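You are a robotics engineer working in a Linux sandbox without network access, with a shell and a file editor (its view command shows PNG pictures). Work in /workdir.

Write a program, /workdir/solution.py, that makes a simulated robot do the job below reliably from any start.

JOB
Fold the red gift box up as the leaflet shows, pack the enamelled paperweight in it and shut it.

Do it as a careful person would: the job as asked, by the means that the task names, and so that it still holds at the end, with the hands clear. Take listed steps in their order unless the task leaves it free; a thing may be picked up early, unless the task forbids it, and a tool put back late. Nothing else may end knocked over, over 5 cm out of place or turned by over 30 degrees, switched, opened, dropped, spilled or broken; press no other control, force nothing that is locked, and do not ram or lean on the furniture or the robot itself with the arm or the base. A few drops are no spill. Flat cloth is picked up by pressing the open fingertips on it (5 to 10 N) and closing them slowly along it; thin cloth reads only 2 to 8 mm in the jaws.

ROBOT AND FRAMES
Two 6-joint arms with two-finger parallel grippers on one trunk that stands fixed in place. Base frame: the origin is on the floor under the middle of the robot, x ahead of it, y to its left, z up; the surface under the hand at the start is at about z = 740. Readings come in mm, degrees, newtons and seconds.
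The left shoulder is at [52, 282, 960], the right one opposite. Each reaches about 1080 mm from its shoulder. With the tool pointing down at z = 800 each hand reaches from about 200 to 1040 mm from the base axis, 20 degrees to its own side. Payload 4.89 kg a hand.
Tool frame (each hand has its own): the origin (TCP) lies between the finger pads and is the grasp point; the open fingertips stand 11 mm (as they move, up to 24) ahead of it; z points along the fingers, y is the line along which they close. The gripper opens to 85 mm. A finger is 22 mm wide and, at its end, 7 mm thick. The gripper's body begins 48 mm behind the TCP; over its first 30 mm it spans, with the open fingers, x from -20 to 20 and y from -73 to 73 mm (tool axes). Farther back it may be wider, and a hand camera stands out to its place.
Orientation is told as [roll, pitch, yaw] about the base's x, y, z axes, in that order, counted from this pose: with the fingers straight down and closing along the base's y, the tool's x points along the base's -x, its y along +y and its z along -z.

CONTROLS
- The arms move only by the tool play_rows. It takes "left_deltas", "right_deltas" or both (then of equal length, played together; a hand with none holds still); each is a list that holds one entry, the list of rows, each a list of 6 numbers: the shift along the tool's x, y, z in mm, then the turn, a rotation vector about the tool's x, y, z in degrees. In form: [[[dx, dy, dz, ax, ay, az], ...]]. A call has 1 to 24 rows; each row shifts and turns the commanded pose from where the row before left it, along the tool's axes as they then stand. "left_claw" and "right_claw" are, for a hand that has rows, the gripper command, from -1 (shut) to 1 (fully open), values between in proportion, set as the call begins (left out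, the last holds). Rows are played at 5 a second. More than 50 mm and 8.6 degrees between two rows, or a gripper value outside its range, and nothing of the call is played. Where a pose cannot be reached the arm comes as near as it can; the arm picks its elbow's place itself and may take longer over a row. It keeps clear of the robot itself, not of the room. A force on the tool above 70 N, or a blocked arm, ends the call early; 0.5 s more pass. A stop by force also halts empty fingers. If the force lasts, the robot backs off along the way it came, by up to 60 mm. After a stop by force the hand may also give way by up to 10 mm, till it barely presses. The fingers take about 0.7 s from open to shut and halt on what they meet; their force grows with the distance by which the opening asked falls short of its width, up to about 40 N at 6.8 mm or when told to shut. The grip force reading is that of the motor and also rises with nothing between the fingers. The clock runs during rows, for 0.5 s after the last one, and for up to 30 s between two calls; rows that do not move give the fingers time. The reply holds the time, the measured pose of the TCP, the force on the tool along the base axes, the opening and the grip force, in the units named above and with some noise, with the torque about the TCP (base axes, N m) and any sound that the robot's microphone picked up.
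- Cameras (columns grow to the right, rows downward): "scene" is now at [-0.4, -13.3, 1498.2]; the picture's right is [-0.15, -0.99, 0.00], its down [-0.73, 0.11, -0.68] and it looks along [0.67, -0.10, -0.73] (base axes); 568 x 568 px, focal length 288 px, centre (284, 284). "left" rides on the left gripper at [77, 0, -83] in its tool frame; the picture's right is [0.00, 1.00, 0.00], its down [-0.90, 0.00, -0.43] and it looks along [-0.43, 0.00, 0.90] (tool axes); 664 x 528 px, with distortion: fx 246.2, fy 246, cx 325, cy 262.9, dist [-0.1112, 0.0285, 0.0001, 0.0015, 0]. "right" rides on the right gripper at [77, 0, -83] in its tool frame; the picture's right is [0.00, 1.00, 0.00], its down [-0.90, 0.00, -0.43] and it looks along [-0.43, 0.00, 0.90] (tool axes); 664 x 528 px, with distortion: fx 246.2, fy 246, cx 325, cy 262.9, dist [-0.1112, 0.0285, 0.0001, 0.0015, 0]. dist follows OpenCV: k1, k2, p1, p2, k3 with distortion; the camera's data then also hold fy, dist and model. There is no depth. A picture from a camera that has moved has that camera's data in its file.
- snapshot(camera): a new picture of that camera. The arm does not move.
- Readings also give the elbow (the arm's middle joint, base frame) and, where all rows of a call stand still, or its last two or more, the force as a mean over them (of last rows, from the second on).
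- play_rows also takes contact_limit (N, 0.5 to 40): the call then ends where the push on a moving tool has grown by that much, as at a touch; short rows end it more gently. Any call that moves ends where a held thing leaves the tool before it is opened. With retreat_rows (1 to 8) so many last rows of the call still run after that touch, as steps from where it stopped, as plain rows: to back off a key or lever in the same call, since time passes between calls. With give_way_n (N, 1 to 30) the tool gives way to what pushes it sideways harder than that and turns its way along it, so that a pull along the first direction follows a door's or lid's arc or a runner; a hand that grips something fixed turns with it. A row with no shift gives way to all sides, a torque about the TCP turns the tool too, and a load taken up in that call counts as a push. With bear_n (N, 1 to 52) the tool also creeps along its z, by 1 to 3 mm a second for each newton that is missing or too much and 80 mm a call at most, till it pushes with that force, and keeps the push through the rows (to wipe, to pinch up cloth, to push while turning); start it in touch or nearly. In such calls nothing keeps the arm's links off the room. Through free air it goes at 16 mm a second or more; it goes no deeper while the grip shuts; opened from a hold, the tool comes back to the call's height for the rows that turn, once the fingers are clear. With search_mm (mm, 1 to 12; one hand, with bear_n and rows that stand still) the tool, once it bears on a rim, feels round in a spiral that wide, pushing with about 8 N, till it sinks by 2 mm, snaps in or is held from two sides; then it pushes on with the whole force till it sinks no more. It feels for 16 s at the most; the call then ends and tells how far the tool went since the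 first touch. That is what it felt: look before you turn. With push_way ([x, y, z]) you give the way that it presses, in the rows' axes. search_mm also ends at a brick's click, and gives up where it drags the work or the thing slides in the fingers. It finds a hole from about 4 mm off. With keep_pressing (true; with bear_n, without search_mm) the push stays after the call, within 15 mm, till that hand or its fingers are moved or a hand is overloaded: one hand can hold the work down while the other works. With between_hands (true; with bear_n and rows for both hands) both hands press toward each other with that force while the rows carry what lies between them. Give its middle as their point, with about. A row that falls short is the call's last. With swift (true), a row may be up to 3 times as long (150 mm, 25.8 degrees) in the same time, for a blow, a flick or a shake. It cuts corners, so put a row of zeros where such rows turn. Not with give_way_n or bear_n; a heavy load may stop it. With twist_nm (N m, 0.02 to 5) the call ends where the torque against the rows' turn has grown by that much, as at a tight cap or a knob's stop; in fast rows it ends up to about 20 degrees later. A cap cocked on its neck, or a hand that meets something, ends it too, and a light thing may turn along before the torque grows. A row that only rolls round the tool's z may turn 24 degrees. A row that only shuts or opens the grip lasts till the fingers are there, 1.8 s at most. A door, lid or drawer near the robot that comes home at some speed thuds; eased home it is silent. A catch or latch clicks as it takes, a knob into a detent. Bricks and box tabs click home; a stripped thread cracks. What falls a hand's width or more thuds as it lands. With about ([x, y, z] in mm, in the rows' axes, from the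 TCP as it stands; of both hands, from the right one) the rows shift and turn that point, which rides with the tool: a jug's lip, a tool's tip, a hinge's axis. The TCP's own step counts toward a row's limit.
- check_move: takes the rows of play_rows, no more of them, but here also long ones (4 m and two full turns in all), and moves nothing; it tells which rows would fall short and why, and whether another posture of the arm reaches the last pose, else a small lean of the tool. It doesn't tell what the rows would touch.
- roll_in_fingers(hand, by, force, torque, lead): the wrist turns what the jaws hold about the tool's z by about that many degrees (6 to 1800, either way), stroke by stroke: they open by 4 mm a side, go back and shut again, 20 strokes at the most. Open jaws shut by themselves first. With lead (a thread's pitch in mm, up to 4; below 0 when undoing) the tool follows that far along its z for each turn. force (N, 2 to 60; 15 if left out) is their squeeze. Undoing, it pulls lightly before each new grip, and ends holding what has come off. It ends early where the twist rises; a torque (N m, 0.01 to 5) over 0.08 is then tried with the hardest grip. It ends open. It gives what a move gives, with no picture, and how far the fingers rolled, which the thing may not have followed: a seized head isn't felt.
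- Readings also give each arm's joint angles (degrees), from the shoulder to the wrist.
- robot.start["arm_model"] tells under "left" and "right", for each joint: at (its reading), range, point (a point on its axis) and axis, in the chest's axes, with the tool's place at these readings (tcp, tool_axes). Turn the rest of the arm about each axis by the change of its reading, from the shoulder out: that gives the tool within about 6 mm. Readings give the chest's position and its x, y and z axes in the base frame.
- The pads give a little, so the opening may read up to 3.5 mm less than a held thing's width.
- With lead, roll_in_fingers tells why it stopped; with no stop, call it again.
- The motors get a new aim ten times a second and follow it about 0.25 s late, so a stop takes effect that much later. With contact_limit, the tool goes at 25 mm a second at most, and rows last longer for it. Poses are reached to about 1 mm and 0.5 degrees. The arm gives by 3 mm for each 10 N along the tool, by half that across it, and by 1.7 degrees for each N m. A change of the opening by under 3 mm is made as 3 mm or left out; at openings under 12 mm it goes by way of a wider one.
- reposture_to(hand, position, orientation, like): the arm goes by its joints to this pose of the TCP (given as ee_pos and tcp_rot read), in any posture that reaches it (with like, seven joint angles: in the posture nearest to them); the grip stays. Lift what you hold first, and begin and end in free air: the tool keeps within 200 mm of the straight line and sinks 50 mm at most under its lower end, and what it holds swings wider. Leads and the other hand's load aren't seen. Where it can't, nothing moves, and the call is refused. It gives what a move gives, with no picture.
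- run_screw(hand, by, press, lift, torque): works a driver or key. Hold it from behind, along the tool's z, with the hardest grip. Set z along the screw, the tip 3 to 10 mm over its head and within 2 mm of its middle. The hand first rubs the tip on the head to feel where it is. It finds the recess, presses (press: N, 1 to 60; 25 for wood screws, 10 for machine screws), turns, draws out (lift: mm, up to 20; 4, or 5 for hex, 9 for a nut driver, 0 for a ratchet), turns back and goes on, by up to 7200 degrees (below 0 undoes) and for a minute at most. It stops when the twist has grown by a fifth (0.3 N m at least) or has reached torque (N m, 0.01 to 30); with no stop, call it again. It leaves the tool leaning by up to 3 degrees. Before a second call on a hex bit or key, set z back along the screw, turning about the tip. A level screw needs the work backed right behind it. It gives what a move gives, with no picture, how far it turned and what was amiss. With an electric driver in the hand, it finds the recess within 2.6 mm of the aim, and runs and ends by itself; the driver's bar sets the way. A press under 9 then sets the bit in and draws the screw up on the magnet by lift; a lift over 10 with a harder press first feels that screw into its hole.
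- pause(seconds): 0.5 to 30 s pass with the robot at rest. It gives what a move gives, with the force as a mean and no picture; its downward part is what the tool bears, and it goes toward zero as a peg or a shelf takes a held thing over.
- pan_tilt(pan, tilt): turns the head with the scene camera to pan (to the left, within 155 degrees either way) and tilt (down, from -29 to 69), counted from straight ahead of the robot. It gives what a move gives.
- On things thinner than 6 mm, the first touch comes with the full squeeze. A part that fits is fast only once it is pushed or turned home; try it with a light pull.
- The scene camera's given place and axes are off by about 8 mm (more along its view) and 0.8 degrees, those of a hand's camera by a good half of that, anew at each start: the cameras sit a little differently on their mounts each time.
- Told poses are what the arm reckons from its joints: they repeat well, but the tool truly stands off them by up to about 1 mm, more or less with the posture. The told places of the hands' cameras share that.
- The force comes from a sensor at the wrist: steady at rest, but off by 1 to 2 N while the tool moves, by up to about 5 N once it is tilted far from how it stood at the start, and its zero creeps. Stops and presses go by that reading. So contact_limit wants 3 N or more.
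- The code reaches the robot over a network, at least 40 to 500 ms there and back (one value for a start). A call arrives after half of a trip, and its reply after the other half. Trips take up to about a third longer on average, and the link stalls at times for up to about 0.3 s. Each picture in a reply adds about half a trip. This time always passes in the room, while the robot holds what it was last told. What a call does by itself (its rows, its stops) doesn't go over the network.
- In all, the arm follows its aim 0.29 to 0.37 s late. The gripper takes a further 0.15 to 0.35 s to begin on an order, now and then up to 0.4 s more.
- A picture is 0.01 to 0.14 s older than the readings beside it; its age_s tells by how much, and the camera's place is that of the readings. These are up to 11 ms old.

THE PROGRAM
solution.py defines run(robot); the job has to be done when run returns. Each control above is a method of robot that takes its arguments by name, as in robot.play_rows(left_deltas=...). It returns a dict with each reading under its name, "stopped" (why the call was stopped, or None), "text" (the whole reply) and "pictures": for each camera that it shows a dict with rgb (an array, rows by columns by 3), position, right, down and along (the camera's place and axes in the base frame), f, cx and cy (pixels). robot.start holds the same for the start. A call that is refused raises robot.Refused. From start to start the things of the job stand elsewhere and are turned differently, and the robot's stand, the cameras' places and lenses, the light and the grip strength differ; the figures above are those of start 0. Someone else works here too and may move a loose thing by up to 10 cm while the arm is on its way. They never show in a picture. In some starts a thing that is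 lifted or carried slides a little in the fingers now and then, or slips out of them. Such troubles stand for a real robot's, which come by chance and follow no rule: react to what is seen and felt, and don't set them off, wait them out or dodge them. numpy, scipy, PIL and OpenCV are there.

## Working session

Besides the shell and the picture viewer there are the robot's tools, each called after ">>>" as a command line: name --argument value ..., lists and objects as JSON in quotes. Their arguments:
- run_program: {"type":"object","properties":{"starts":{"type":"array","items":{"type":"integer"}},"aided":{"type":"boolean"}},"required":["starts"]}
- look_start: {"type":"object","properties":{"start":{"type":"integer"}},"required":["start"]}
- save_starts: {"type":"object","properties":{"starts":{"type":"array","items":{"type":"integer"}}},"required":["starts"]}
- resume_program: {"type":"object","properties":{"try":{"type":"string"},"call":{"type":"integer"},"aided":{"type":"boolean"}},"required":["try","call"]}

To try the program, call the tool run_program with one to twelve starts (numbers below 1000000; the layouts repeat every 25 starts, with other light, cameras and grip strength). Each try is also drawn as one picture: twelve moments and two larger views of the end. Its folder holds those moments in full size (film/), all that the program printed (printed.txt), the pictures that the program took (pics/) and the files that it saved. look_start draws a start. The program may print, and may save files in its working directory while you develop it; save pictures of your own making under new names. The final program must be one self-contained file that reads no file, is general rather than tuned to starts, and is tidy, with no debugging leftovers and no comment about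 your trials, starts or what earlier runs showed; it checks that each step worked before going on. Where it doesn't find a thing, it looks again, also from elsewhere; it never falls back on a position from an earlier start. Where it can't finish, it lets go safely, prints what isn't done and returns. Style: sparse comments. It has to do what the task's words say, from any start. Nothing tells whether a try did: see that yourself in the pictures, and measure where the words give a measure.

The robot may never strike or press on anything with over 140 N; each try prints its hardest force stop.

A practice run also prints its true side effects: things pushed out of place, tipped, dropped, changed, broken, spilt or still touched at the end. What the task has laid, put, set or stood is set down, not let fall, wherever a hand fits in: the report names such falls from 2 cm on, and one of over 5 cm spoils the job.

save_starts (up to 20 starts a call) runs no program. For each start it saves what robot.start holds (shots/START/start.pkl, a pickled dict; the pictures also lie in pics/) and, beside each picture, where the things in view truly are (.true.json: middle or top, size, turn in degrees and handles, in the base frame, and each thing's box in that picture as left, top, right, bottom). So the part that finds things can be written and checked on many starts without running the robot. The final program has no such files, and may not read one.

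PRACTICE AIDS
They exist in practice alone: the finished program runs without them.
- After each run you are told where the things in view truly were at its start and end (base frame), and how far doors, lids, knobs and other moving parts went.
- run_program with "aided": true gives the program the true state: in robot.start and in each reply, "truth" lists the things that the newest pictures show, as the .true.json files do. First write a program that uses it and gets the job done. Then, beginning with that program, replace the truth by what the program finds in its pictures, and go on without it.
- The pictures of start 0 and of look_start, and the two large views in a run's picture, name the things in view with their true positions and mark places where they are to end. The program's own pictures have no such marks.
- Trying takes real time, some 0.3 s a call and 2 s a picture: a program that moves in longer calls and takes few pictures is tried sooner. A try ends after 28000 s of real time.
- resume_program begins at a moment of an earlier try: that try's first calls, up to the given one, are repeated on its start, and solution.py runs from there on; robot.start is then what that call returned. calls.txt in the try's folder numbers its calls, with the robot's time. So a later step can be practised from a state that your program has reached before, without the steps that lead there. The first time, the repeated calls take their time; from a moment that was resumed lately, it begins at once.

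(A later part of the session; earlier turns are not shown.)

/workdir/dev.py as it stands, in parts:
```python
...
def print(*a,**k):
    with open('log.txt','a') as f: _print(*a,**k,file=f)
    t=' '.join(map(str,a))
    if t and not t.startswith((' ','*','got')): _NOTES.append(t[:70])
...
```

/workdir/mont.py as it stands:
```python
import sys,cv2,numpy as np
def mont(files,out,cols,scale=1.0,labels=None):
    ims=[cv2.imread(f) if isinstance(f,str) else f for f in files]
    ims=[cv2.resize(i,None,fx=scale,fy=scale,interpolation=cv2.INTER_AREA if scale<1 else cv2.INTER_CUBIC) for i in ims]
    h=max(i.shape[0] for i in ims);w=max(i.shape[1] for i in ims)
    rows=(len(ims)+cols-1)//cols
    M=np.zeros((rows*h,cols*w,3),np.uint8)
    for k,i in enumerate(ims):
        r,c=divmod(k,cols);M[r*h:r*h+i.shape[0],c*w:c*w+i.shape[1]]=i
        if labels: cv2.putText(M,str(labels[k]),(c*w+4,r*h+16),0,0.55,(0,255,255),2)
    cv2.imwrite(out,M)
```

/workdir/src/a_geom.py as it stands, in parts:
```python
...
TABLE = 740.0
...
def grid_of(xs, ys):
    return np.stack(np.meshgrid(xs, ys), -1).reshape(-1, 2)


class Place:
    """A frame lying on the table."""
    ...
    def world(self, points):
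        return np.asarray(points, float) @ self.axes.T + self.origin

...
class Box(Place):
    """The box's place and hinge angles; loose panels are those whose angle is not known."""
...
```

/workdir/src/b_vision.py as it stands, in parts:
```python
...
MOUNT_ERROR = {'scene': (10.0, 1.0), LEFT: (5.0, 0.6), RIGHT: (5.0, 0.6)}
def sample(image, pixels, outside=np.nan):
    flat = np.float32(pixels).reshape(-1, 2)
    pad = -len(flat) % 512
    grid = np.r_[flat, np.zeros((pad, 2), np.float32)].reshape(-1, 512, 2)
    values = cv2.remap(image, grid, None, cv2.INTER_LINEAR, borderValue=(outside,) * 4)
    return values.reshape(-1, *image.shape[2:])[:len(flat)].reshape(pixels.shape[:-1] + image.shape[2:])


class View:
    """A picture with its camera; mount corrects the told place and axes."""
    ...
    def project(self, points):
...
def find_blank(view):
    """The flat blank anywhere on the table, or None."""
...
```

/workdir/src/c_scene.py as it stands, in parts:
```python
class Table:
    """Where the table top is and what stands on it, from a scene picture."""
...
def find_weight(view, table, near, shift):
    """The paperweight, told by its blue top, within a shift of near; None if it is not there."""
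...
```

>>> resume_program --try "055_start0" --call 336 --aided true

```text
start 0: the program ran to its end; ended at 717 s after 62 calls; force stops 0; side effects: enamelled paperweight was let fall 5 cm into its place; picture: runs/057_start0/film.png
truly, at the start (base frame, mm): red gift box middle [761.0, 145.0, 741.0], turned -38.0 degrees; enamelled paperweight middle [756.0, -298.0, 751.0], turned 126.0 degrees; red gift box inside top [762.0, 146.0, 743.0], turned -38.0 degrees; red gift box left side middle [671.0, 214.0, 741.0], turned to 0.0 degrees (shut 90.0, open 0.0); red gift box left back ear middle [719.0, 275.0, 741.0], turned to 0.0 degrees (shut 90.0, open 0.0); red gift box left front ear middle [622.0, 151.0, 741.0], turned to -0.0 degrees (shut 90.0, open 0.0); red gift box left lid wing middle [773.0, 329.0, 741.0], turned to 0.0 degrees (shut 90.0, open 0.0); red gift box back wall middle [808.0, 207.0, 741.0], turned to -0.0 degrees (shut 90.0, open 0.0); red gift box front wall middle [713.0, 83.0, 741.0], turned to -0.0 degrees (shut 90.0, open 0.0); red gift box wall top middle [698.0, 63.0, 741.0], turned to -0.0 degrees (shut 90.0, open 0.0); red gift box lid middle [853.0, 265.0, 741.0], turned to -0.0 degrees (shut 90.0, open 0.0); red gift box inner wall middle [683.0, 44.0, 741.0], turned to -0.0 degrees (shut 90.0, open 0.0); red gift box lid flap middle [895.0, 319.0, 741.0], turned to 0.0 degrees (shut 90.0, open 0.0); red gift box right side middle [850.0, 76.0, 741.0], turned to 0.0 degrees (shut 90.0, open 0.0); red gift box right back ear middle [897.0, 137.0, 741.0], turned to 0.0 degrees (shut 90.0, open 0.0); red gift box right front ear middle [801.0, 12.0, 741.0], turned to -0.0 degrees (shut 90.0, open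 0.0)
truly, at the end (base frame, mm): red gift box middle [672.0, 74.0, 741.0], turned 2.0 degrees; enamelled paperweight middle [674.0, 56.0, 754.0], turned -178.0 degrees; red gift box inside top [672.0, 76.0, 743.0], turned 2.0 degrees; red gift box left lid wing middle [583.0, 187.0, 820.0], turned to 94.8 degrees (shut 90.0, open 0.0); red gift box lid flap middle [667.0, 232.0, 860.0], turned to 56.0 degrees (shut 90.0, open 0.0); red gift box lid middle [668.0, 198.0, 807.0], turned to 0.5 degrees (shut 90.0, open 0.0); red gift box left back ear middle [603.0, 125.0, 763.0], turned to 90.4 degrees (shut 90.0, open 0.0); red gift box right lid wing middle [755.0, 192.0, 820.0], turned to 91.3 degrees (shut 90.0, open 0.0); red gift box back wall middle [670.0, 146.0, 756.0], turned to 43.9 degrees (shut 90.0, open 0.0); red gift box left side middle [580.0, 71.0, 763.0], turned to 89.8 degrees (shut 90.0, open 0.0)
truly, parts that move: red gift box left side turns from 90 (shut) to 0 (open) degrees: 0 at the start, 0 to 89.8 on the way, 89.8 at the end; red gift box left back ear turns from 90 (shut) to 0 (open) degrees: 0 at the start, 0 to 90.4 on the way, 90.4 at the end; red gift box left front ear turns from 90 (shut) to 0 (open) degrees: -0 at the start, -0 to 89.5 on the way, 89.5 at the end; red gift box left lid wing turns from 90 (shut) to 0 (open) degrees: 0 at the start, 0 to 94.8 on the way, 94.8 at the end; red gift box back wall turns from 90 (shut) to 0 (open) degrees: -0 at the start, -0 to 43.9 on the way, 43.9 at the end; red gift box front wall turns from 90 (shut) to 0 (open) degrees: -0 at the start, -0 to 89.4 on the way, 89.4 at the end; red gift box wall top turns from 90 (shut) to 0 (open) degrees: -0 at the start, -0 to 81.7 on the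 way, 81.7 at the end; red gift box lid turns from 90 (shut) to 0 (open) degrees: -0 at the start, -0 to 0.8 on the way, 0.5 at the end
drop at -62.0 | landed [  0. -17.  14.] {'size': [130.0, 42.0, 22.0], 'yaw': -178.0, ' | landed [  0. -17.  14.]
fw=89 wt=82 iw=97 bw=44 fl=56 s+=89 be+=90 w+=91 s-=90 fe-=90 be-=90 w-=95
```

>>> resume_program --try "055_start8" --call 353 --aided true

```text
start 8: the program ran to its end; ended at 733 s after 62 calls; force stops 0; side effects: paperweight was dropped, not set down; enamelled paperweight was let fall 5 cm into its place; picture: runs/058_start8/film.png
truly, at the start (base frame, mm): red gift box middle [830.0, 138.0, 741.0], turned -15.0 degrees; enamelled paperweight middle [792.0, -258.0, 751.0], turned 105.0 degrees; red gift box inside top [831.0, 140.0, 743.0], turned -15.0 degrees; red gift box left back ear middle [741.0, 242.0, 741.0], turned to 0.0 degrees (shut 90.0, open 0.0); red gift box left side middle [721.0, 168.0, 741.0], turned to 0.0 degrees (shut 90.0, open 0.0); red gift box left lid wing middle [771.0, 313.0, 741.0], turned to 0.0 degrees (shut 90.0, open 0.0); red gift box left front ear middle [700.0, 90.0, 741.0], turned to -0.0 degrees (shut 90.0, open 0.0); red gift box back wall middle [850.0, 214.0, 741.0], turned to -0.0 degrees (shut 90.0, open 0.0); red gift box lid middle [869.0, 285.0, 741.0], turned to -0.0 degrees (shut 90.0, open 0.0); red gift box front wall middle [810.0, 63.0, 741.0], turned to -0.0 degrees (shut 90.0, open 0.0); red gift box lid flap middle [887.0, 351.0, 741.0], turned to 0.0 degrees (shut 90.0, open 0.0); red gift box wall top middle [804.0, 39.0, 741.0], turned to -0.0 degrees (shut 90.0, open 0.0)
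truly, at the end (base frame, mm): red gift box middle [698.0, 38.0, 741.0], turned -3.0 degrees; enamelled paperweight middle [698.0, 25.0, 754.0], turned 175.0 degrees; red gift box inside top [699.0, 39.0, 743.0], turned -3.0 degrees; red gift box left lid wing middle [618.0, 163.0, 815.0], turned to 91.5 degrees (shut 90.0, open 0.0); red gift box lid flap middle [706.0, 205.0, 852.0], turned to 56.5 degrees (shut 90.0, open 0.0); red gift box lid middle [704.0, 167.0, 802.0], turned to 0.5 degrees (shut 90.0, open 0.0)
truly, parts that move: red gift box left back ear turns from 90 (shut) to 0 (open) degrees: 0 at the start, -27.9 to 158.1 on the way, 91.5 at the end; red gift box left side turns from 90 (shut) to 0 (open) degrees: 0 at the start, 0 to 146.4 on the way, 89.9 at the end; red gift box left lid wing turns from 90 (shut) to 0 (open) degrees: 0 at the start, -0.6 to 161.2 on the way, 91.5 at the end; red gift box left front ear turns from 90 (shut) to 0 (open) degrees: -0 at the start, -27.9 to 154.9 on the way, 89.5 at the end; red gift box back wall turns from 90 (shut) to 0 (open) degrees: -0 at the start, -0.1 to 90.6 on the way, 39.3 at the end; red gift box lid turns from 90 (shut) to 0 (open) degrees: -0 at the start, -5 to 6.8 on the way, 0.5 at the end; red gift box front wall turns from 90 (shut) to 0 (open) degrees: -0 at the start, -0.2 to 90.8 on the way, 89.3 at the end; red gift box lid flap turns from 90 (shut) to 0 (open) degrees: 0 at the start, -10.5 to 101.9 on the way, 56.5 at the end
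drop at -34.0 | landed [ -2. -12.  14.] {'size': [130.0, 42.0, 22.0], 'yaw': 175.0, 't | landed [ -2. -12.  14.]
fw=89 wt=85 iw=94 bw=39 fl=56 s+=89 fe+=90 be+=90 w+=91 s-=90 fe-=90 be-=92 w-=92
```

>>> resume_program --try "055_start8" --call 353 --aided true

```text
start 8: the program ran to its end; ended at 732 s after 64 calls; force stops 0; side effects: enamelled paperweight was let fall 5 cm into its place; picture: runs/059_start8/film.png
truly, at the start (base frame, mm): red gift box middle [830.0, 138.0, 741.0], turned -15.0 degrees; enamelled paperweight middle [792.0, -258.0, 751.0], turned 105.0 degrees; red gift box inside top [831.0, 140.0, 743.0], turned -15.0 degrees; red gift box left back ear middle [741.0, 242.0, 741.0], turned to 0.0 degrees (shut 90.0, open 0.0); red gift box left side middle [721.0, 168.0, 741.0], turned to 0.0 degrees (shut 90.0, open 0.0); red gift box left lid wing middle [771.0, 313.0, 741.0], turned to 0.0 degrees (shut 90.0, open 0.0); red gift box left front ear middle [700.0, 90.0, 741.0], turned to -0.0 degrees (shut 90.0, open 0.0); red gift box back wall middle [850.0, 214.0, 741.0], turned to -0.0 degrees (shut 90.0, open 0.0); red gift box lid middle [869.0, 285.0, 741.0], turned to -0.0 degrees (shut 90.0, open 0.0); red gift box front wall middle [810.0, 63.0, 741.0], turned to -0.0 degrees (shut 90.0, open 0.0); red gift box lid flap middle [887.0, 351.0, 741.0], turned to 0.0 degrees (shut 90.0, open 0.0); red gift box wall top middle [804.0, 39.0, 741.0], turned to -0.0 degrees (shut 90.0, open 0.0)
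truly, at the end (base frame, mm): red gift box middle [698.0, 38.0, 741.0], turned -3.0 degrees; enamelled paperweight middle [699.0, 43.0, 754.0], turned 178.0 degrees; red gift box inside top [699.0, 40.0, 743.0], turned -3.0 degrees; red gift box left lid wing middle [618.0, 163.0, 815.0], turned to 91.5 degrees (shut 90.0, open 0.0); red gift box lid flap middle [706.0, 205.0, 852.0], turned to 56.5 degrees (shut 90.0, open 0.0); red gift box lid middle [704.0, 167.0, 802.0], turned to 0.5 degrees (shut 90.0, open 0.0)
truly, parts that move: red gift box left back ear turns from 90 (shut) to 0 (open) degrees: 0 at the start, 0 to 91.5 on the way, 91.5 at the end; red gift box left side turns from 90 (shut) to 0 (open) degrees: 0 at the start, 0 to 89.9 on the way, 89.9 at the end; red gift box left lid wing turns from 90 (shut) to 0 (open) degrees: 0 at the start, 0 to 91.5 on the way, 91.5 at the end; red gift box left front ear turns from 90 (shut) to 0 (open) degrees: -0 at the start, -0 to 89.5 on the way, 89.5 at the end; red gift box back wall turns from 90 (shut) to 0 (open) degrees: -0 at the start, -0 to 39.5 on the way, 39.5 at the end; red gift box lid turns from 90 (shut) to 0 (open) degrees: -0 at the start, -0 to 0.9 on the way, 0.5 at the end; red gift box front wall turns from 90 (shut) to 0 (open) degrees: -0 at the start, -0 to 89.3 on the way, 89.3 at the end; red gift box lid flap turns from 90 (shut) to 0 (open) degrees: 0 at the start, 0 to 56.5 on the way, 56.5 at the end
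drop at -50.0 | landed [-1.  6. 14.] {'size': [130.0, 42.0, 22.0], 'yaw': 178.0, 'tilt | landed [-1.  6. 14.]
fw=89 wt=85 iw=94 bw=40 fl=56 s+=89 be+=90 w+=91 s-=90 fe-=90 be-=92 w-=92
```

>>> resume_program --try "055_start8" --call 353 --aided true

```text
start 8: the program ran to its end; ended at 731 s after 62 calls; force stops 0; side effects: enamelled paperweight was let fall 4 cm into its place; picture: runs/060_start8/film.png
truly, at the start (base frame, mm): red gift box middle [830.0, 138.0, 741.0], turned -15.0 degrees; enamelled paperweight middle [792.0, -258.0, 751.0], turned 105.0 degrees; red gift box inside top [831.0, 140.0, 743.0], turned -15.0 degrees; red gift box left back ear middle [741.0, 242.0, 741.0], turned to 0.0 degrees (shut 90.0, open 0.0); red gift box left side middle [721.0, 168.0, 741.0], turned to 0.0 degrees (shut 90.0, open 0.0); red gift box left lid wing middle [771.0, 313.0, 741.0], turned to 0.0 degrees (shut 90.0, open 0.0); red gift box left front ear middle [700.0, 90.0, 741.0], turned to -0.0 degrees (shut 90.0, open 0.0); red gift box back wall middle [850.0, 214.0, 741.0], turned to -0.0 degrees (shut 90.0, open 0.0); red gift box lid middle [869.0, 285.0, 741.0], turned to -0.0 degrees (shut 90.0, open 0.0); red gift box front wall middle [810.0, 63.0, 741.0], turned to -0.0 degrees (shut 90.0, open 0.0); red gift box lid flap middle [887.0, 351.0, 741.0], turned to 0.0 degrees (shut 90.0, open 0.0); red gift box wall top middle [804.0, 39.0, 741.0], turned to -0.0 degrees (shut 90.0, open 0.0)
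truly, at the end (base frame, mm): red gift box middle [697.0, 50.0, 741.0], turned -3.0 degrees; enamelled paperweight middle [696.0, -21.0, 761.0], turned 176.0 degrees; red gift box inside top [697.0, 52.0, 743.0], turned -3.0 degrees; red gift box left lid wing middle [617.0, 176.0, 816.0], turned to 91.5 degrees (shut 90.0, open 0.0); red gift box lid flap middle [706.0, 216.0, 852.0], turned to 56.5 degrees (shut 90.0, open 0.0); red gift box lid middle [704.0, 179.0, 802.0], turned to 0.5 degrees (shut 90.0, open 0.0); red gift box left back ear middle [633.0, 106.0, 763.0], turned to 91.5 degrees (shut 90.0, open 0.0)
truly, parts that move: red gift box left back ear turns from 90 (shut) to 0 (open) degrees: 0 at the start, 0 to 91.5 on the way, 91.5 at the end; red gift box left side turns from 90 (shut) to 0 (open) degrees: 0 at the start, 0 to 89.9 on the way, 89.9 at the end; red gift box left lid wing turns from 90 (shut) to 0 (open) degrees: 0 at the start, 0 to 91.5 on the way, 91.5 at the end; red gift box left front ear turns from 90 (shut) to 0 (open) degrees: -0 at the start, -0 to 89.5 on the way, 89.5 at the end; red gift box back wall turns from 90 (shut) to 0 (open) degrees: -0 at the start, -0 to 39.6 on the way, 39.6 at the end; red gift box lid turns from 90 (shut) to 0 (open) degrees: -0 at the start, -0 to 0.9 on the way, 0.5 at the end; red gift box front wall turns from 90 (shut) to 0 (open) degrees: -0 at the start, -0 to 89.3 on the way, 89.3 at the end; red gift box lid flap turns from 90 (shut) to 0 (open) degrees: 0 at the start, 0 to 56.5 on the way, 56.5 at the end
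drop at -72.0 | landed [ -2. -59.  21.] {'size': [130.0, 42.0, 22.0], 'yaw': 176.0, 't | landed [ -2. -59.  21.]
fw=89 wt=85 iw=94 bw=40 fl=56 s+=89 be+=90 w+=91 s-=90 fe-=90 be-=92 w-=92
```

```bash
cd /workdir && python3 -c "
from mont import *
import glob
f=[]
for r in ('056','057','059','060'):
    g=sorted(glob.glob(f'runs/{r}*/pics/*.png')); f+=[g[-4],g[-2]]
print(f)
from PIL import Image
ims=[Image.open(x).crop((130,60,530,400)) for x in f]
m=Image.new('RGB',(1600,680))
for i,im in enumerate(ims): m.paste(im,((i//2)*400,(i%2)*340))
m.save('tmp/a.png')
"; grep -h "^  {" runs/05[6-9]_*/log.txt runs/060*/log.txt | cut -c1-200
```

```text
['runs/056_start0/pics/435_right.png', 'runs/056_start0/pics/439_right.png', 'runs/057_start0/pics/434_right.png', 'runs/057_start0/pics/438_right.png', 'runs/059_start8/pics/453_right.png', 'runs/059_start8/pics/457_right.png', 'runs/060_start8/pics/451_right.png', 'runs/060_start8/pics/455_right.png']
  {'name': 'enamelled paperweight', 'centre': [673.0, 62.0, 764.0], 'size': [130.0, 42.0, 22.0], 'yaw': -180.0, 'tilt': 90, 'foot_top_z': [743.0, 785.0]}
  {'name': 'enamelled paperweight', 'centre': [674.0, 56.0, 754.0], 'size': [130.0, 42.0, 22.0], 'yaw': -178.0, 'tilt': 0, 'foot_top_z': [743.0, 765.0]}
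  {'name': 'enamelled paperweight', 'centre': [698.0, 25.0, 754.0], 'size': [130.0, 42.0, 22.0], 'yaw': 175.0, 'tilt': 0, 'foot_top_z': [743.0, 765.0]}
  {'name': 'enamelled paperweight', 'centre': [699.0, 43.0, 754.0], 'size': [130.0, 42.0, 22.0], 'yaw': 178.0, 'tilt': 180, 'foot_top_z': [743.0, 765.0]}
  {'name': 'enamelled paperweight', 'centre': [696.0, -21.0, 761.0], 'size': [130.0, 42.0, 22.0], 'yaw': 176.0, 'tilt': 90, 'foot_top_z': [740.0, 782.0]}
```

View /workdir/tmp/a.png

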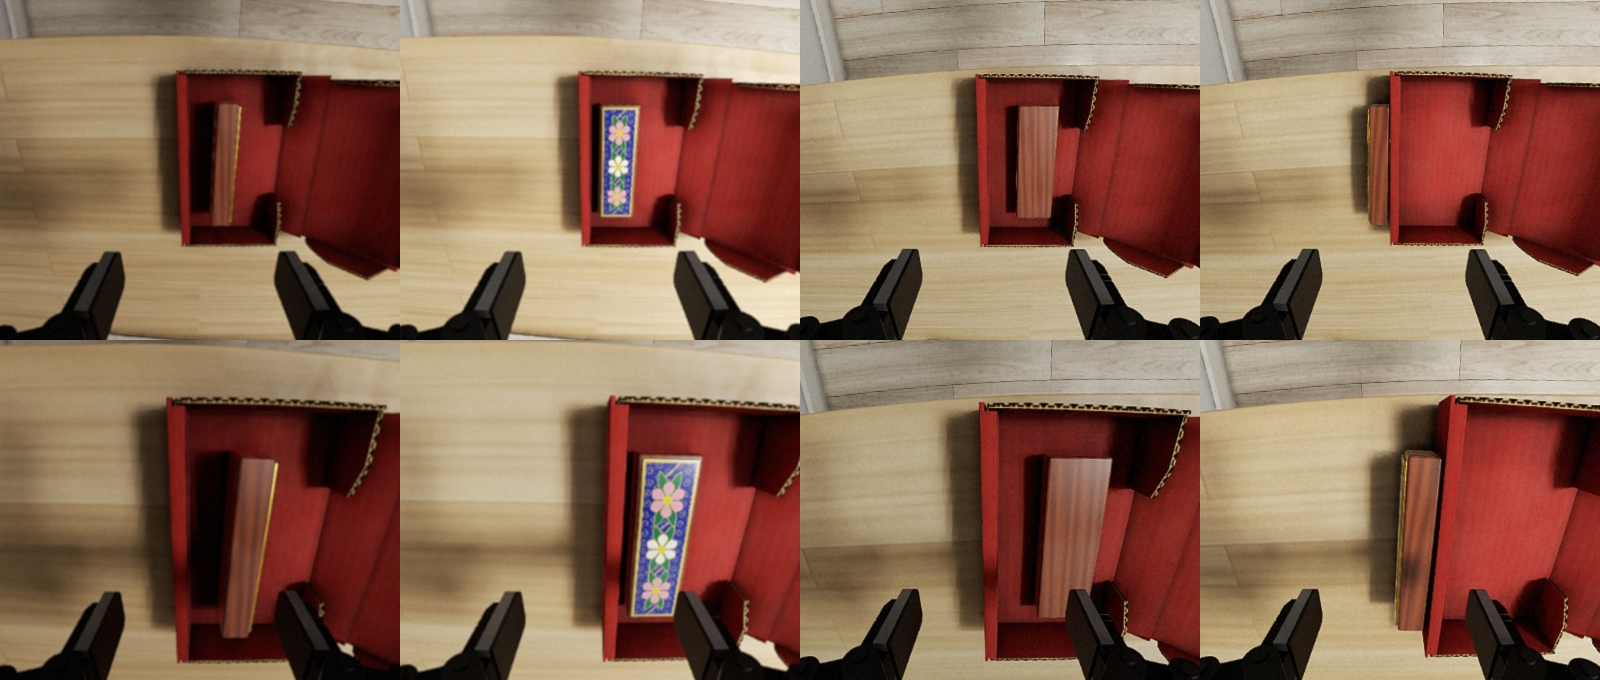

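```bash
cd /workdir && sed -n 1,25p tmp/ov.py; cat > tmp/t16.py <<'EOF'
import sys,glob,json,pickle
exec(open('/workdir/src/a_geom.py').read()+open('/workdir/src/b_vision.py').read()+open('/workdir/src/c_scene.py').read())
from PIL import Image
def load(f,mounts):
    p=json.load(open(f[:-4]+'.json')); p['rgb']=np.array(Image.open(f).convert('RGB')); n=f[:-4].split('_')[-1]
    return View(n,p,mounts[n])
if __name__=='__main__':
  for r in ('056','057','058','059','060'):
    d=glob.glob(f'/workdir/runs/{r}*')[0]; D=pickle.load(open(d+'/drop.pkl','rb')); w=D['w']; box=Box(*D['box'])
    for f in sorted(glob.glob(d+'/pics/*.png'))[-4:]:
        v=load(f,D['mounts']); pl=Place(*w['centre'][:2],w['yaw'],w['foot_top_z'][1])
        def col(P):
            c=sample(v.rgb,v.project(P)); rd=sample(v.redness,v.project(P)); return np.median(c,0).round(),np.percentile(rd,[10,50,90]).round(2)
        g=np.pad(grid_of(np.arange(-55,56,5.),np.arange(-6,7,3.)),((0,0),(0,1)))
        print(r,v.name,w['tilt'],col(pl.world(g)),col(box.world(g+[0,42,3])),col(box.world(g+[0,-150,0])))
EOF
python3 tmp/t16.py | sed 's/array//g'
```

```text
import sys,glob,pickle,json
sys.path.insert(0,'/workdir')
src=''.join(open(f).read() for f in sorted(glob.glob('/workdir/src/[a-f]_*.py')))
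exec(src)
from util import load
from mont import mont
def get(run,n):
    d=glob.glob(f'/workdir/runs/{run}*')[0]
    k=pickle.load(open(f'{d}/look_{int(n):03d}.pkl','rb'))
    for f in sorted(glob.glob(d+'/pics/*.png')):
        if k['camera'] in f:
            j=json.load(open(f.replace('.png','.json')))
            if np.linalg.norm(np.array(j['position'])-k['position'])<0.05: best=f
    c=load(best)
    return View(k['camera'],c,k['mounts'][k['camera']]),Box(*k['box'],k['angles'],k['loose']),k,best
def draw(view,box,sc=1.5):
    im=cv2.resize(np.uint8(view.rgb[...,::-1]),None,fx=sc,fy=sc)
    points,normals,_=silhouette(view,box)
    px=view.project(box.world(points))
    hits=np.abs(find_edges(view,px,normals,2.5))<2.5
    misses=(sample(view.clear,px-3*normals,0)>0.5)|(sample(view.redness,px+4*normals)>RED)
    for p,h,m in zip(px,hits,misses):
        cv2.circle(im,tuple(np.int32((p+.5)*sc)),2,(0,255,0) if h else (255,0,255) if m else (255,255,0),-1)
    return im
if __name__=='__main__':
056 right 90 (([117.,  64.,  45.], dtype=float32), ([0.24, 0.27, 0.28])) (([139.,  41.,  35.], dtype=float32), ([0.47, 0.49, 0.52])) (([142., 114.,  79.], dtype=float32), ([0.06, 0.1 , 0.11]))
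056 right 90 (([121.,  66.,  47.], dtype=float32), ([0.23, 0.27, 0.28])) (([143.,  42.,  36.], dtype=float32), ([0.47, 0.49, 0.54])) (([145., 117.,  80.], dtype=float32), ([0.06, 0.1 , 0.12]))
056 right 90 (([115.,  64.,  46.], dtype=float32), ([0.23, 0.26, 0.28])) (([136.,  39.,  34.], dtype=float32), ([0.47, 0.49, 0.53])) (([121.,  95.,  64.], dtype=float32), ([0.07, 0.11, 0.12]))
056 scene 90 (([116.,  62.,  43.], dtype=float32), ([0.26, 0.27, 0.28])) (([143.,  43.,  37.], dtype=float32), ([0.46, 0.49, 0.57])) (([186., 155., 108.], dtype=float32), ([0.07, 0.09, 0.1 ]))
057 right 0 (([157., 167., 145.], dtype=float32), ([-0.15, -0.01,  0.09])) (([192.,  70.,  62.], dtype=float32), ([0.42, 0.43, 0.57])) (([194., 168., 123.], dtype=float32), ([0.04, 0.07, 0.08]))
057 right 0 (([169., 169., 148.], dtype=float32), ([-0.2, -0. ,  0.1])) (([195.,  71.,  63.], dtype=float32), ([0.42, 0.44, 0.57])) (([194., 169., 124.], dtype=float32), ([0.04, 0.07, 0.09]))
057 right 0 (([152., 156., 144.], dtype=float32), ([-0.2 , -0.  ,  0.09])) (([182.,  65.,  58.], dtype=float32), ([0.42, 0.44, 0.58])) (([182., 159., 117.], dtype=float32), ([0.04, 0.06, 0.1 ]))
057 scene 0 (([139., 125., 125.], dtype=float32), ([-0.02,  0.05,  0.12])) (([144.,  43.,  37.], dtype=float32), ([0.46, 0.49, 0.58])) (([185., 155., 109.], dtype=float32), ([0.07, 0.09, 0.1 ]))
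058 right 0 (([118., 115.,  99.], dtype=float32), ([-0.23,  0.01,  0.15])) (([134.,  39.,  33.], dtype=float32), ([0.47, 0.49, 0.53])) (([159., 135.,  98.], dtype=float32), ([0.07, 0.08, 0.11]))
058 right 0 (([116., 108.,  96.], dtype=float32), ([-0.28,  0.01,  0.14])) (([130.,  37.,  32.], dtype=float32), ([0.47, 0.49, 0.54])) (([152., 129.,  93.], dtype=float32), ([0.07, 0.08, 0.11]))
058 right 0 (([119., 112.,  97.], dtype=float32), ([-0.33,  0.01,  0.17])) (([138.,  41.,  34.], dtype=float32), ([0.46, 0.49, 0.53])) (([134., 109.,  78.], dtype=float32), ([0.08, 0.09, 0.11]))
058 scene 0 (([146., 131., 125.], dtype=float32), ([0.  , 0.08, 0.11])) (([152.,  45.,  37.], dtype=float32), ([0.47, 0.5 , 0.6 ])) (([205., 169., 120.], dtype=float32), ([0.09, 0.09, 0.11]))
059 right 180 (([146.,  86.,  63.], dtype=float32), ([0.2 , 0.24, 0.26])) (([147.,  47.,  40.], dtype=float32), ([0.44, 0.46, 0.52])) (([185., 168., 133.], dtype=float32), ([0.04, 0.05, 0.08]))
059 right 180 (([158.,  93.,  70.], dtype=float32), ([0.19, 0.24, 0.26])) (([158.,  52.,  44.], dtype=float32), ([0.44, 0.46, 0.54])) (([195., 176., 138.], dtype=float32), ([0.04, 0.05, 0.09]))
059 right 180 (([141.,  86.,  66.], dtype=float32), ([0.16, 0.22, 0.24])) (([141.,  49.,  42.], dtype=float32), ([0.21, 0.45, 0.49])) (([161., 141., 107.], dtype=float32), ([0.04, 0.06, 0.1 ]))
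059 scene 180 (([130.,  65.,  43.], dtype=float32), ([0.29, 0.3 , 0.31])) (([135.,  41.,  33.], dtype=float32), ([0.46, 0.49, 0.59])) (([206., 170., 121.], dtype=float32), ([0.09, 0.09, 0.11]))
060 right 90 (([133.,  71.,  44.], dtype=float32), ([0.27, 0.29, 0.3 ])) (([183.,  66.,  57.], dtype=float32), ([0.42, 0.43, 0.46])) (([193., 175., 138.], dtype=float32), ([0.04, 0.05, 0.08]))
060 right 90 (([121.,  63.,  40.], dtype=float32), ([0.27, 0.28, 0.31])) (([175.,  63.,  55.], dtype=float32), ([0.41, 0.43, 0.46])) (([182., 164., 128.], dtype=float32), ([0.04, 0.05, 0.09]))
060 right 90 (([133.,  72.,  51.], dtype=float32), ([0.24, 0.26, 0.29])) (([186.,  67.,  58.], dtype=float32), ([0.42, 0.44, 0.46])) (([188., 168., 130.], dtype=float32), ([0.04, 0.05, 0.09]))
060 scene 90 (([113.,  56.,  34.], dtype=float32), ([0.26, 0.31, 0.32])) (([166.,  48.,  40.], dtype=float32), ([0.47, 0.5 , 0.52])) (([206., 170., 121.], dtype=float32), ([0.09, 0.09, 0.11]))
```

```bash
cd /workdir && cat > tmp/t17.py <<'EOF'
import sys; sys.path.insert(0,'/workdir/tmp')
from t16 import *
from multiprocessing import Pool
Z={n:np.zeros(6) for n in MOUNT_ERROR}
def job(s):
    f=glob.glob(f'/workdir/shots/{s}/pics/*scene.png')[0]; v=load(f,Z)
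    T=json.load(open(f[:-4]+'.true.json')); T=T['things'] if isinstance(T,dict) else T
    w=[x for x in T if 'paperweight' in x['name']][0]
    box=find_blank(v); table=Table(v,box)
    def stats(p):
        if p is None: return None
        light=np.log(v.rgb+12); b=2*light[...,2]-light[...,0]-light[...,1]
        g=np.pad(grid_of(np.arange(-58,59,2.),np.arange(-15,16,2.)),((0,0),(0,1)))+[0,0,22]
        x=sample(b,v.project(p.world(g))); return np.percentile(x,[10,50,75,90]).round(2)
    p=find_weight(v,table,Place(650,0,0,TABLE),520)
    a=stats(p)
    px=v.project(np.array(w['centre'],float))
    rgb=v.rgb.copy(); m=np.zeros(rgb.shape[:2],np.uint8); cv2.circle(m,tuple(np.int32(px)),28,1,-1)
    v.rgb=np.float32(cv2.inpaint(np.uint8(rgb),m,3,cv2.INPAINT_TELEA))
    q=find_weight(v,table,Place(650,0,0,TABLE),520)
    return s,p and np.round(p.origin[:2]-w['centre'][:2]),a,q and q.origin[:2].round(),stats(q)
with Pool(4) as P:
    for r in P.map(job,range(25)): print(*r)
EOF
nproc; python3 tmp/t17.py
```

```text
2
0 [ 4. -5.] [-0.36 -0.14 -0.    0.12] [ 997. -482.] [-0.65 -0.11  0.01  0.05]
1 [ 8. -8.] [-0.31 -0.17 -0.07  0.01] [991. 555.] [0.55 0.62 0.64 0.65]
2 [21. -4.] [-0.22 -0.06  0.06  0.18] [1103. -159.] [-0.51 -0.2  -0.14 -0.14]
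3 [12.  4.] [-0.4  -0.21 -0.05  0.08] [ 994. -132.] [-0.39 -0.15 -0.13 -0.12]
4 [ 6. -2.] [-0.27 -0.14 -0.07  0.01] [ 878. -553.] [-0.62 -0.23 -0.01  0.05]
5 [27. 11.] [-0.4  -0.25 -0.12 -0.02] [ 983. -538.] [-0.54 -0.25 -0.19 -0.14]
6 [-7.  8.] [-0.62 -0.47 -0.38 -0.32] None None
7 [-3.  2.] [-0.3  -0.11  0.09  0.24] [1012.  341.] [-0.48 -0.11 -0.04  0.  ]
8 [24. 18.] [-0.45 -0.26 -0.14 -0.04] None None
9 [7. 1.] [-0.59 -0.42 -0.34 -0.27] None None
10 [-15. -17.] [-0.46 -0.26 -0.11  0.05] [1118. -535.] [-0.72 -0.21 -0.09 -0.04]
11 [17.  4.] [-0.45 -0.2  -0.02  0.15] [806. 164.] [-0.24 -0.18 -0.17 -0.16]
12 [-6. -3.] [-0.65 -0.12  0.16  0.51] [676. 191.] [-0.53 -0.32 -0.31 -0.3 ]
13 [ 3. -6.] [-0.09  0.19  0.36  0.52] [1035.  -66.] [-0.43 -0.13 -0.04 -0.04]
14 [-15.  -4.] [-0.3  -0.15 -0.08 -0.02] [970. -47.] [-0.62 -0.28 -0.2  -0.17]
15 [-9.  3.] [-0.42 -0.22 -0.11 -0.02] [1063.  590.] [0.55 0.67 0.7  0.72]
16 [-1. 12.] [-0.35 -0.19 -0.08  0.  ] [1204. -430.] [-0.81 -0.37 -0.19 -0.1 ]
17 [18. 24.] [-0.15  0.2   0.45  0.67] [596. 217.] [-0.26 -0.06 -0.05 -0.04]
18 [ 9. 16.] [-0.36 -0.07  0.11  0.27] [771. 286.] [-0.28 -0.16 -0.15 -0.15]
19 [54. -3.] [-0.26 -0.11  0.04  0.14] [1233.  390.] [-0.53 -0.13 -0.02  0.05]
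20 [22. -2.] [-0.36 -0.14  0.07  0.22] [1173. -427.] [-0.5  -0.14 -0.06  0.01]
21 [ 13. -38.] [-0.36 -0.24 -0.16 -0.08] [975. 461.] [-0.44 -0.13 -0.08 -0.03]
22 [-3. 10.] [-0.38 -0.13 -0.    0.14] [1175.  385.] [-0.65 -0.27 -0.18 -0.13]
23 [19. -2.] [-0.34 -0.15  0.    0.17] [ 980. -407.] [-0.57  0.09  0.15  0.18]
24 [ 1. -4.] [-0.41 -0.12  0.04  0.19] [1138. -290.] [-0.61 -0.23 -0.15 -0.1 ]
```

```bash
cd /workdir && cat > tmp/t18.py <<'EOF'
import sys; sys.path.insert(0,'/workdir/tmp')
from t16 import *
Z={n:np.zeros(6) for n in MOUNT_ERROR}
class T0:
    def support(s,p): return np.ones(p.shape[:-1])
for s in range(25):
    f=glob.glob(f'/workdir/shots/{s}/pics/*right.png')[0]; v=load(f,Z)
    T=json.load(open(f[:-4]+'.true.json')); T=T['things'] if isinstance(T,dict) else T
    w=[x for x in T if 'paperweight' in x['name']]
    if not w: continue
    w=w[0]
    p=find_weight(v,T0(),Place(*w['centre'][:2],0,TABLE),40)
    light=np.log(v.rgb+12); b=2*light[...,2]-light[...,0]-light[...,1]
    g=np.pad(grid_of(np.arange(-58,59,2.),np.arange(-15,16,2.)),((0,0),(0,1)))+[0,0,22]
    print(s,round(np.linalg.norm(v.position-w['centre'])),p and np.round(p.origin[:2]-w['centre'][:2]),p and np.nanpercentile(sample(b,v.project(p.world(g))),[10,50,75,90,95]).round(2))
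EOF
python3 tmp/t18.py
```

```text
0 443 [5. 1.] [-0.42  0.12  0.43  0.8   0.96]
1 430 [-4.  6.] [-0.42  0.24  0.83  1.26  1.42]
2 417 [-4. -3.] [-0.35  0.18  0.64  1.05  1.22]
3 439 [-3.  3.] [-0.39  0.2   0.68  1.09  1.22]
4 427 [-5.  2.] [-0.36  0.13  0.51  0.86  1.04]
5 421 [-1. -0.] [-0.35  0.2   0.59  0.99  1.13]
6 444 [ 3. -4.] [-0.47  0.04  0.35  0.73  0.85]
7 365 [-2.  2.] [-0.36  0.2   0.64  1.04  1.22]
8 768 None None
9 613 [5. 2.] [-0.42 -0.1   0.18  0.33  0.43]
10 436 [ 2. -6.] [-0.56 -0.06  0.27  0.63  0.76]
11 328 [-1. -0.] [-0.56  0.08  0.72  1.27  1.47]
12 368 [-8.  3.] [-0.36 -0.1   0.05  0.3   0.5 ]
13 472 [3. 3.] [-0.3   0.27  0.65  1.03  1.22]
14 410 [3. 4.] [-0.37  0.29  0.64  1.14  1.26]
15 409 [-3. -1.] [-0.33  0.18  0.69  1.05  1.25]
16 500 [ 1. -6.] [-0.36  0.12  0.39  0.71  0.82]
17 392 [-3. -2.] [-0.16  0.63  1.44  2.    2.2 ]
18 370 [-4. -4.] [-0.51  0.13  0.82  1.34  1.57]
19 410 [4. 1.] [-0.31  0.19  0.57  0.93  1.13]
20 461 [-6. -2.] [-0.32  0.18  0.52  0.86  1.04]
21 434 [-2. -1.] [-0.45  0.14  0.6   0.99  1.15]
22 449 [-5. -4.] [-0.38  0.08  0.41  0.72  0.92]
23 467 [-1. -5.] [-0.21  0.37  0.75  1.13  1.28]
24 555 [-5. -0.] [-0.43 -0.    0.25  0.54  0.66]
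```

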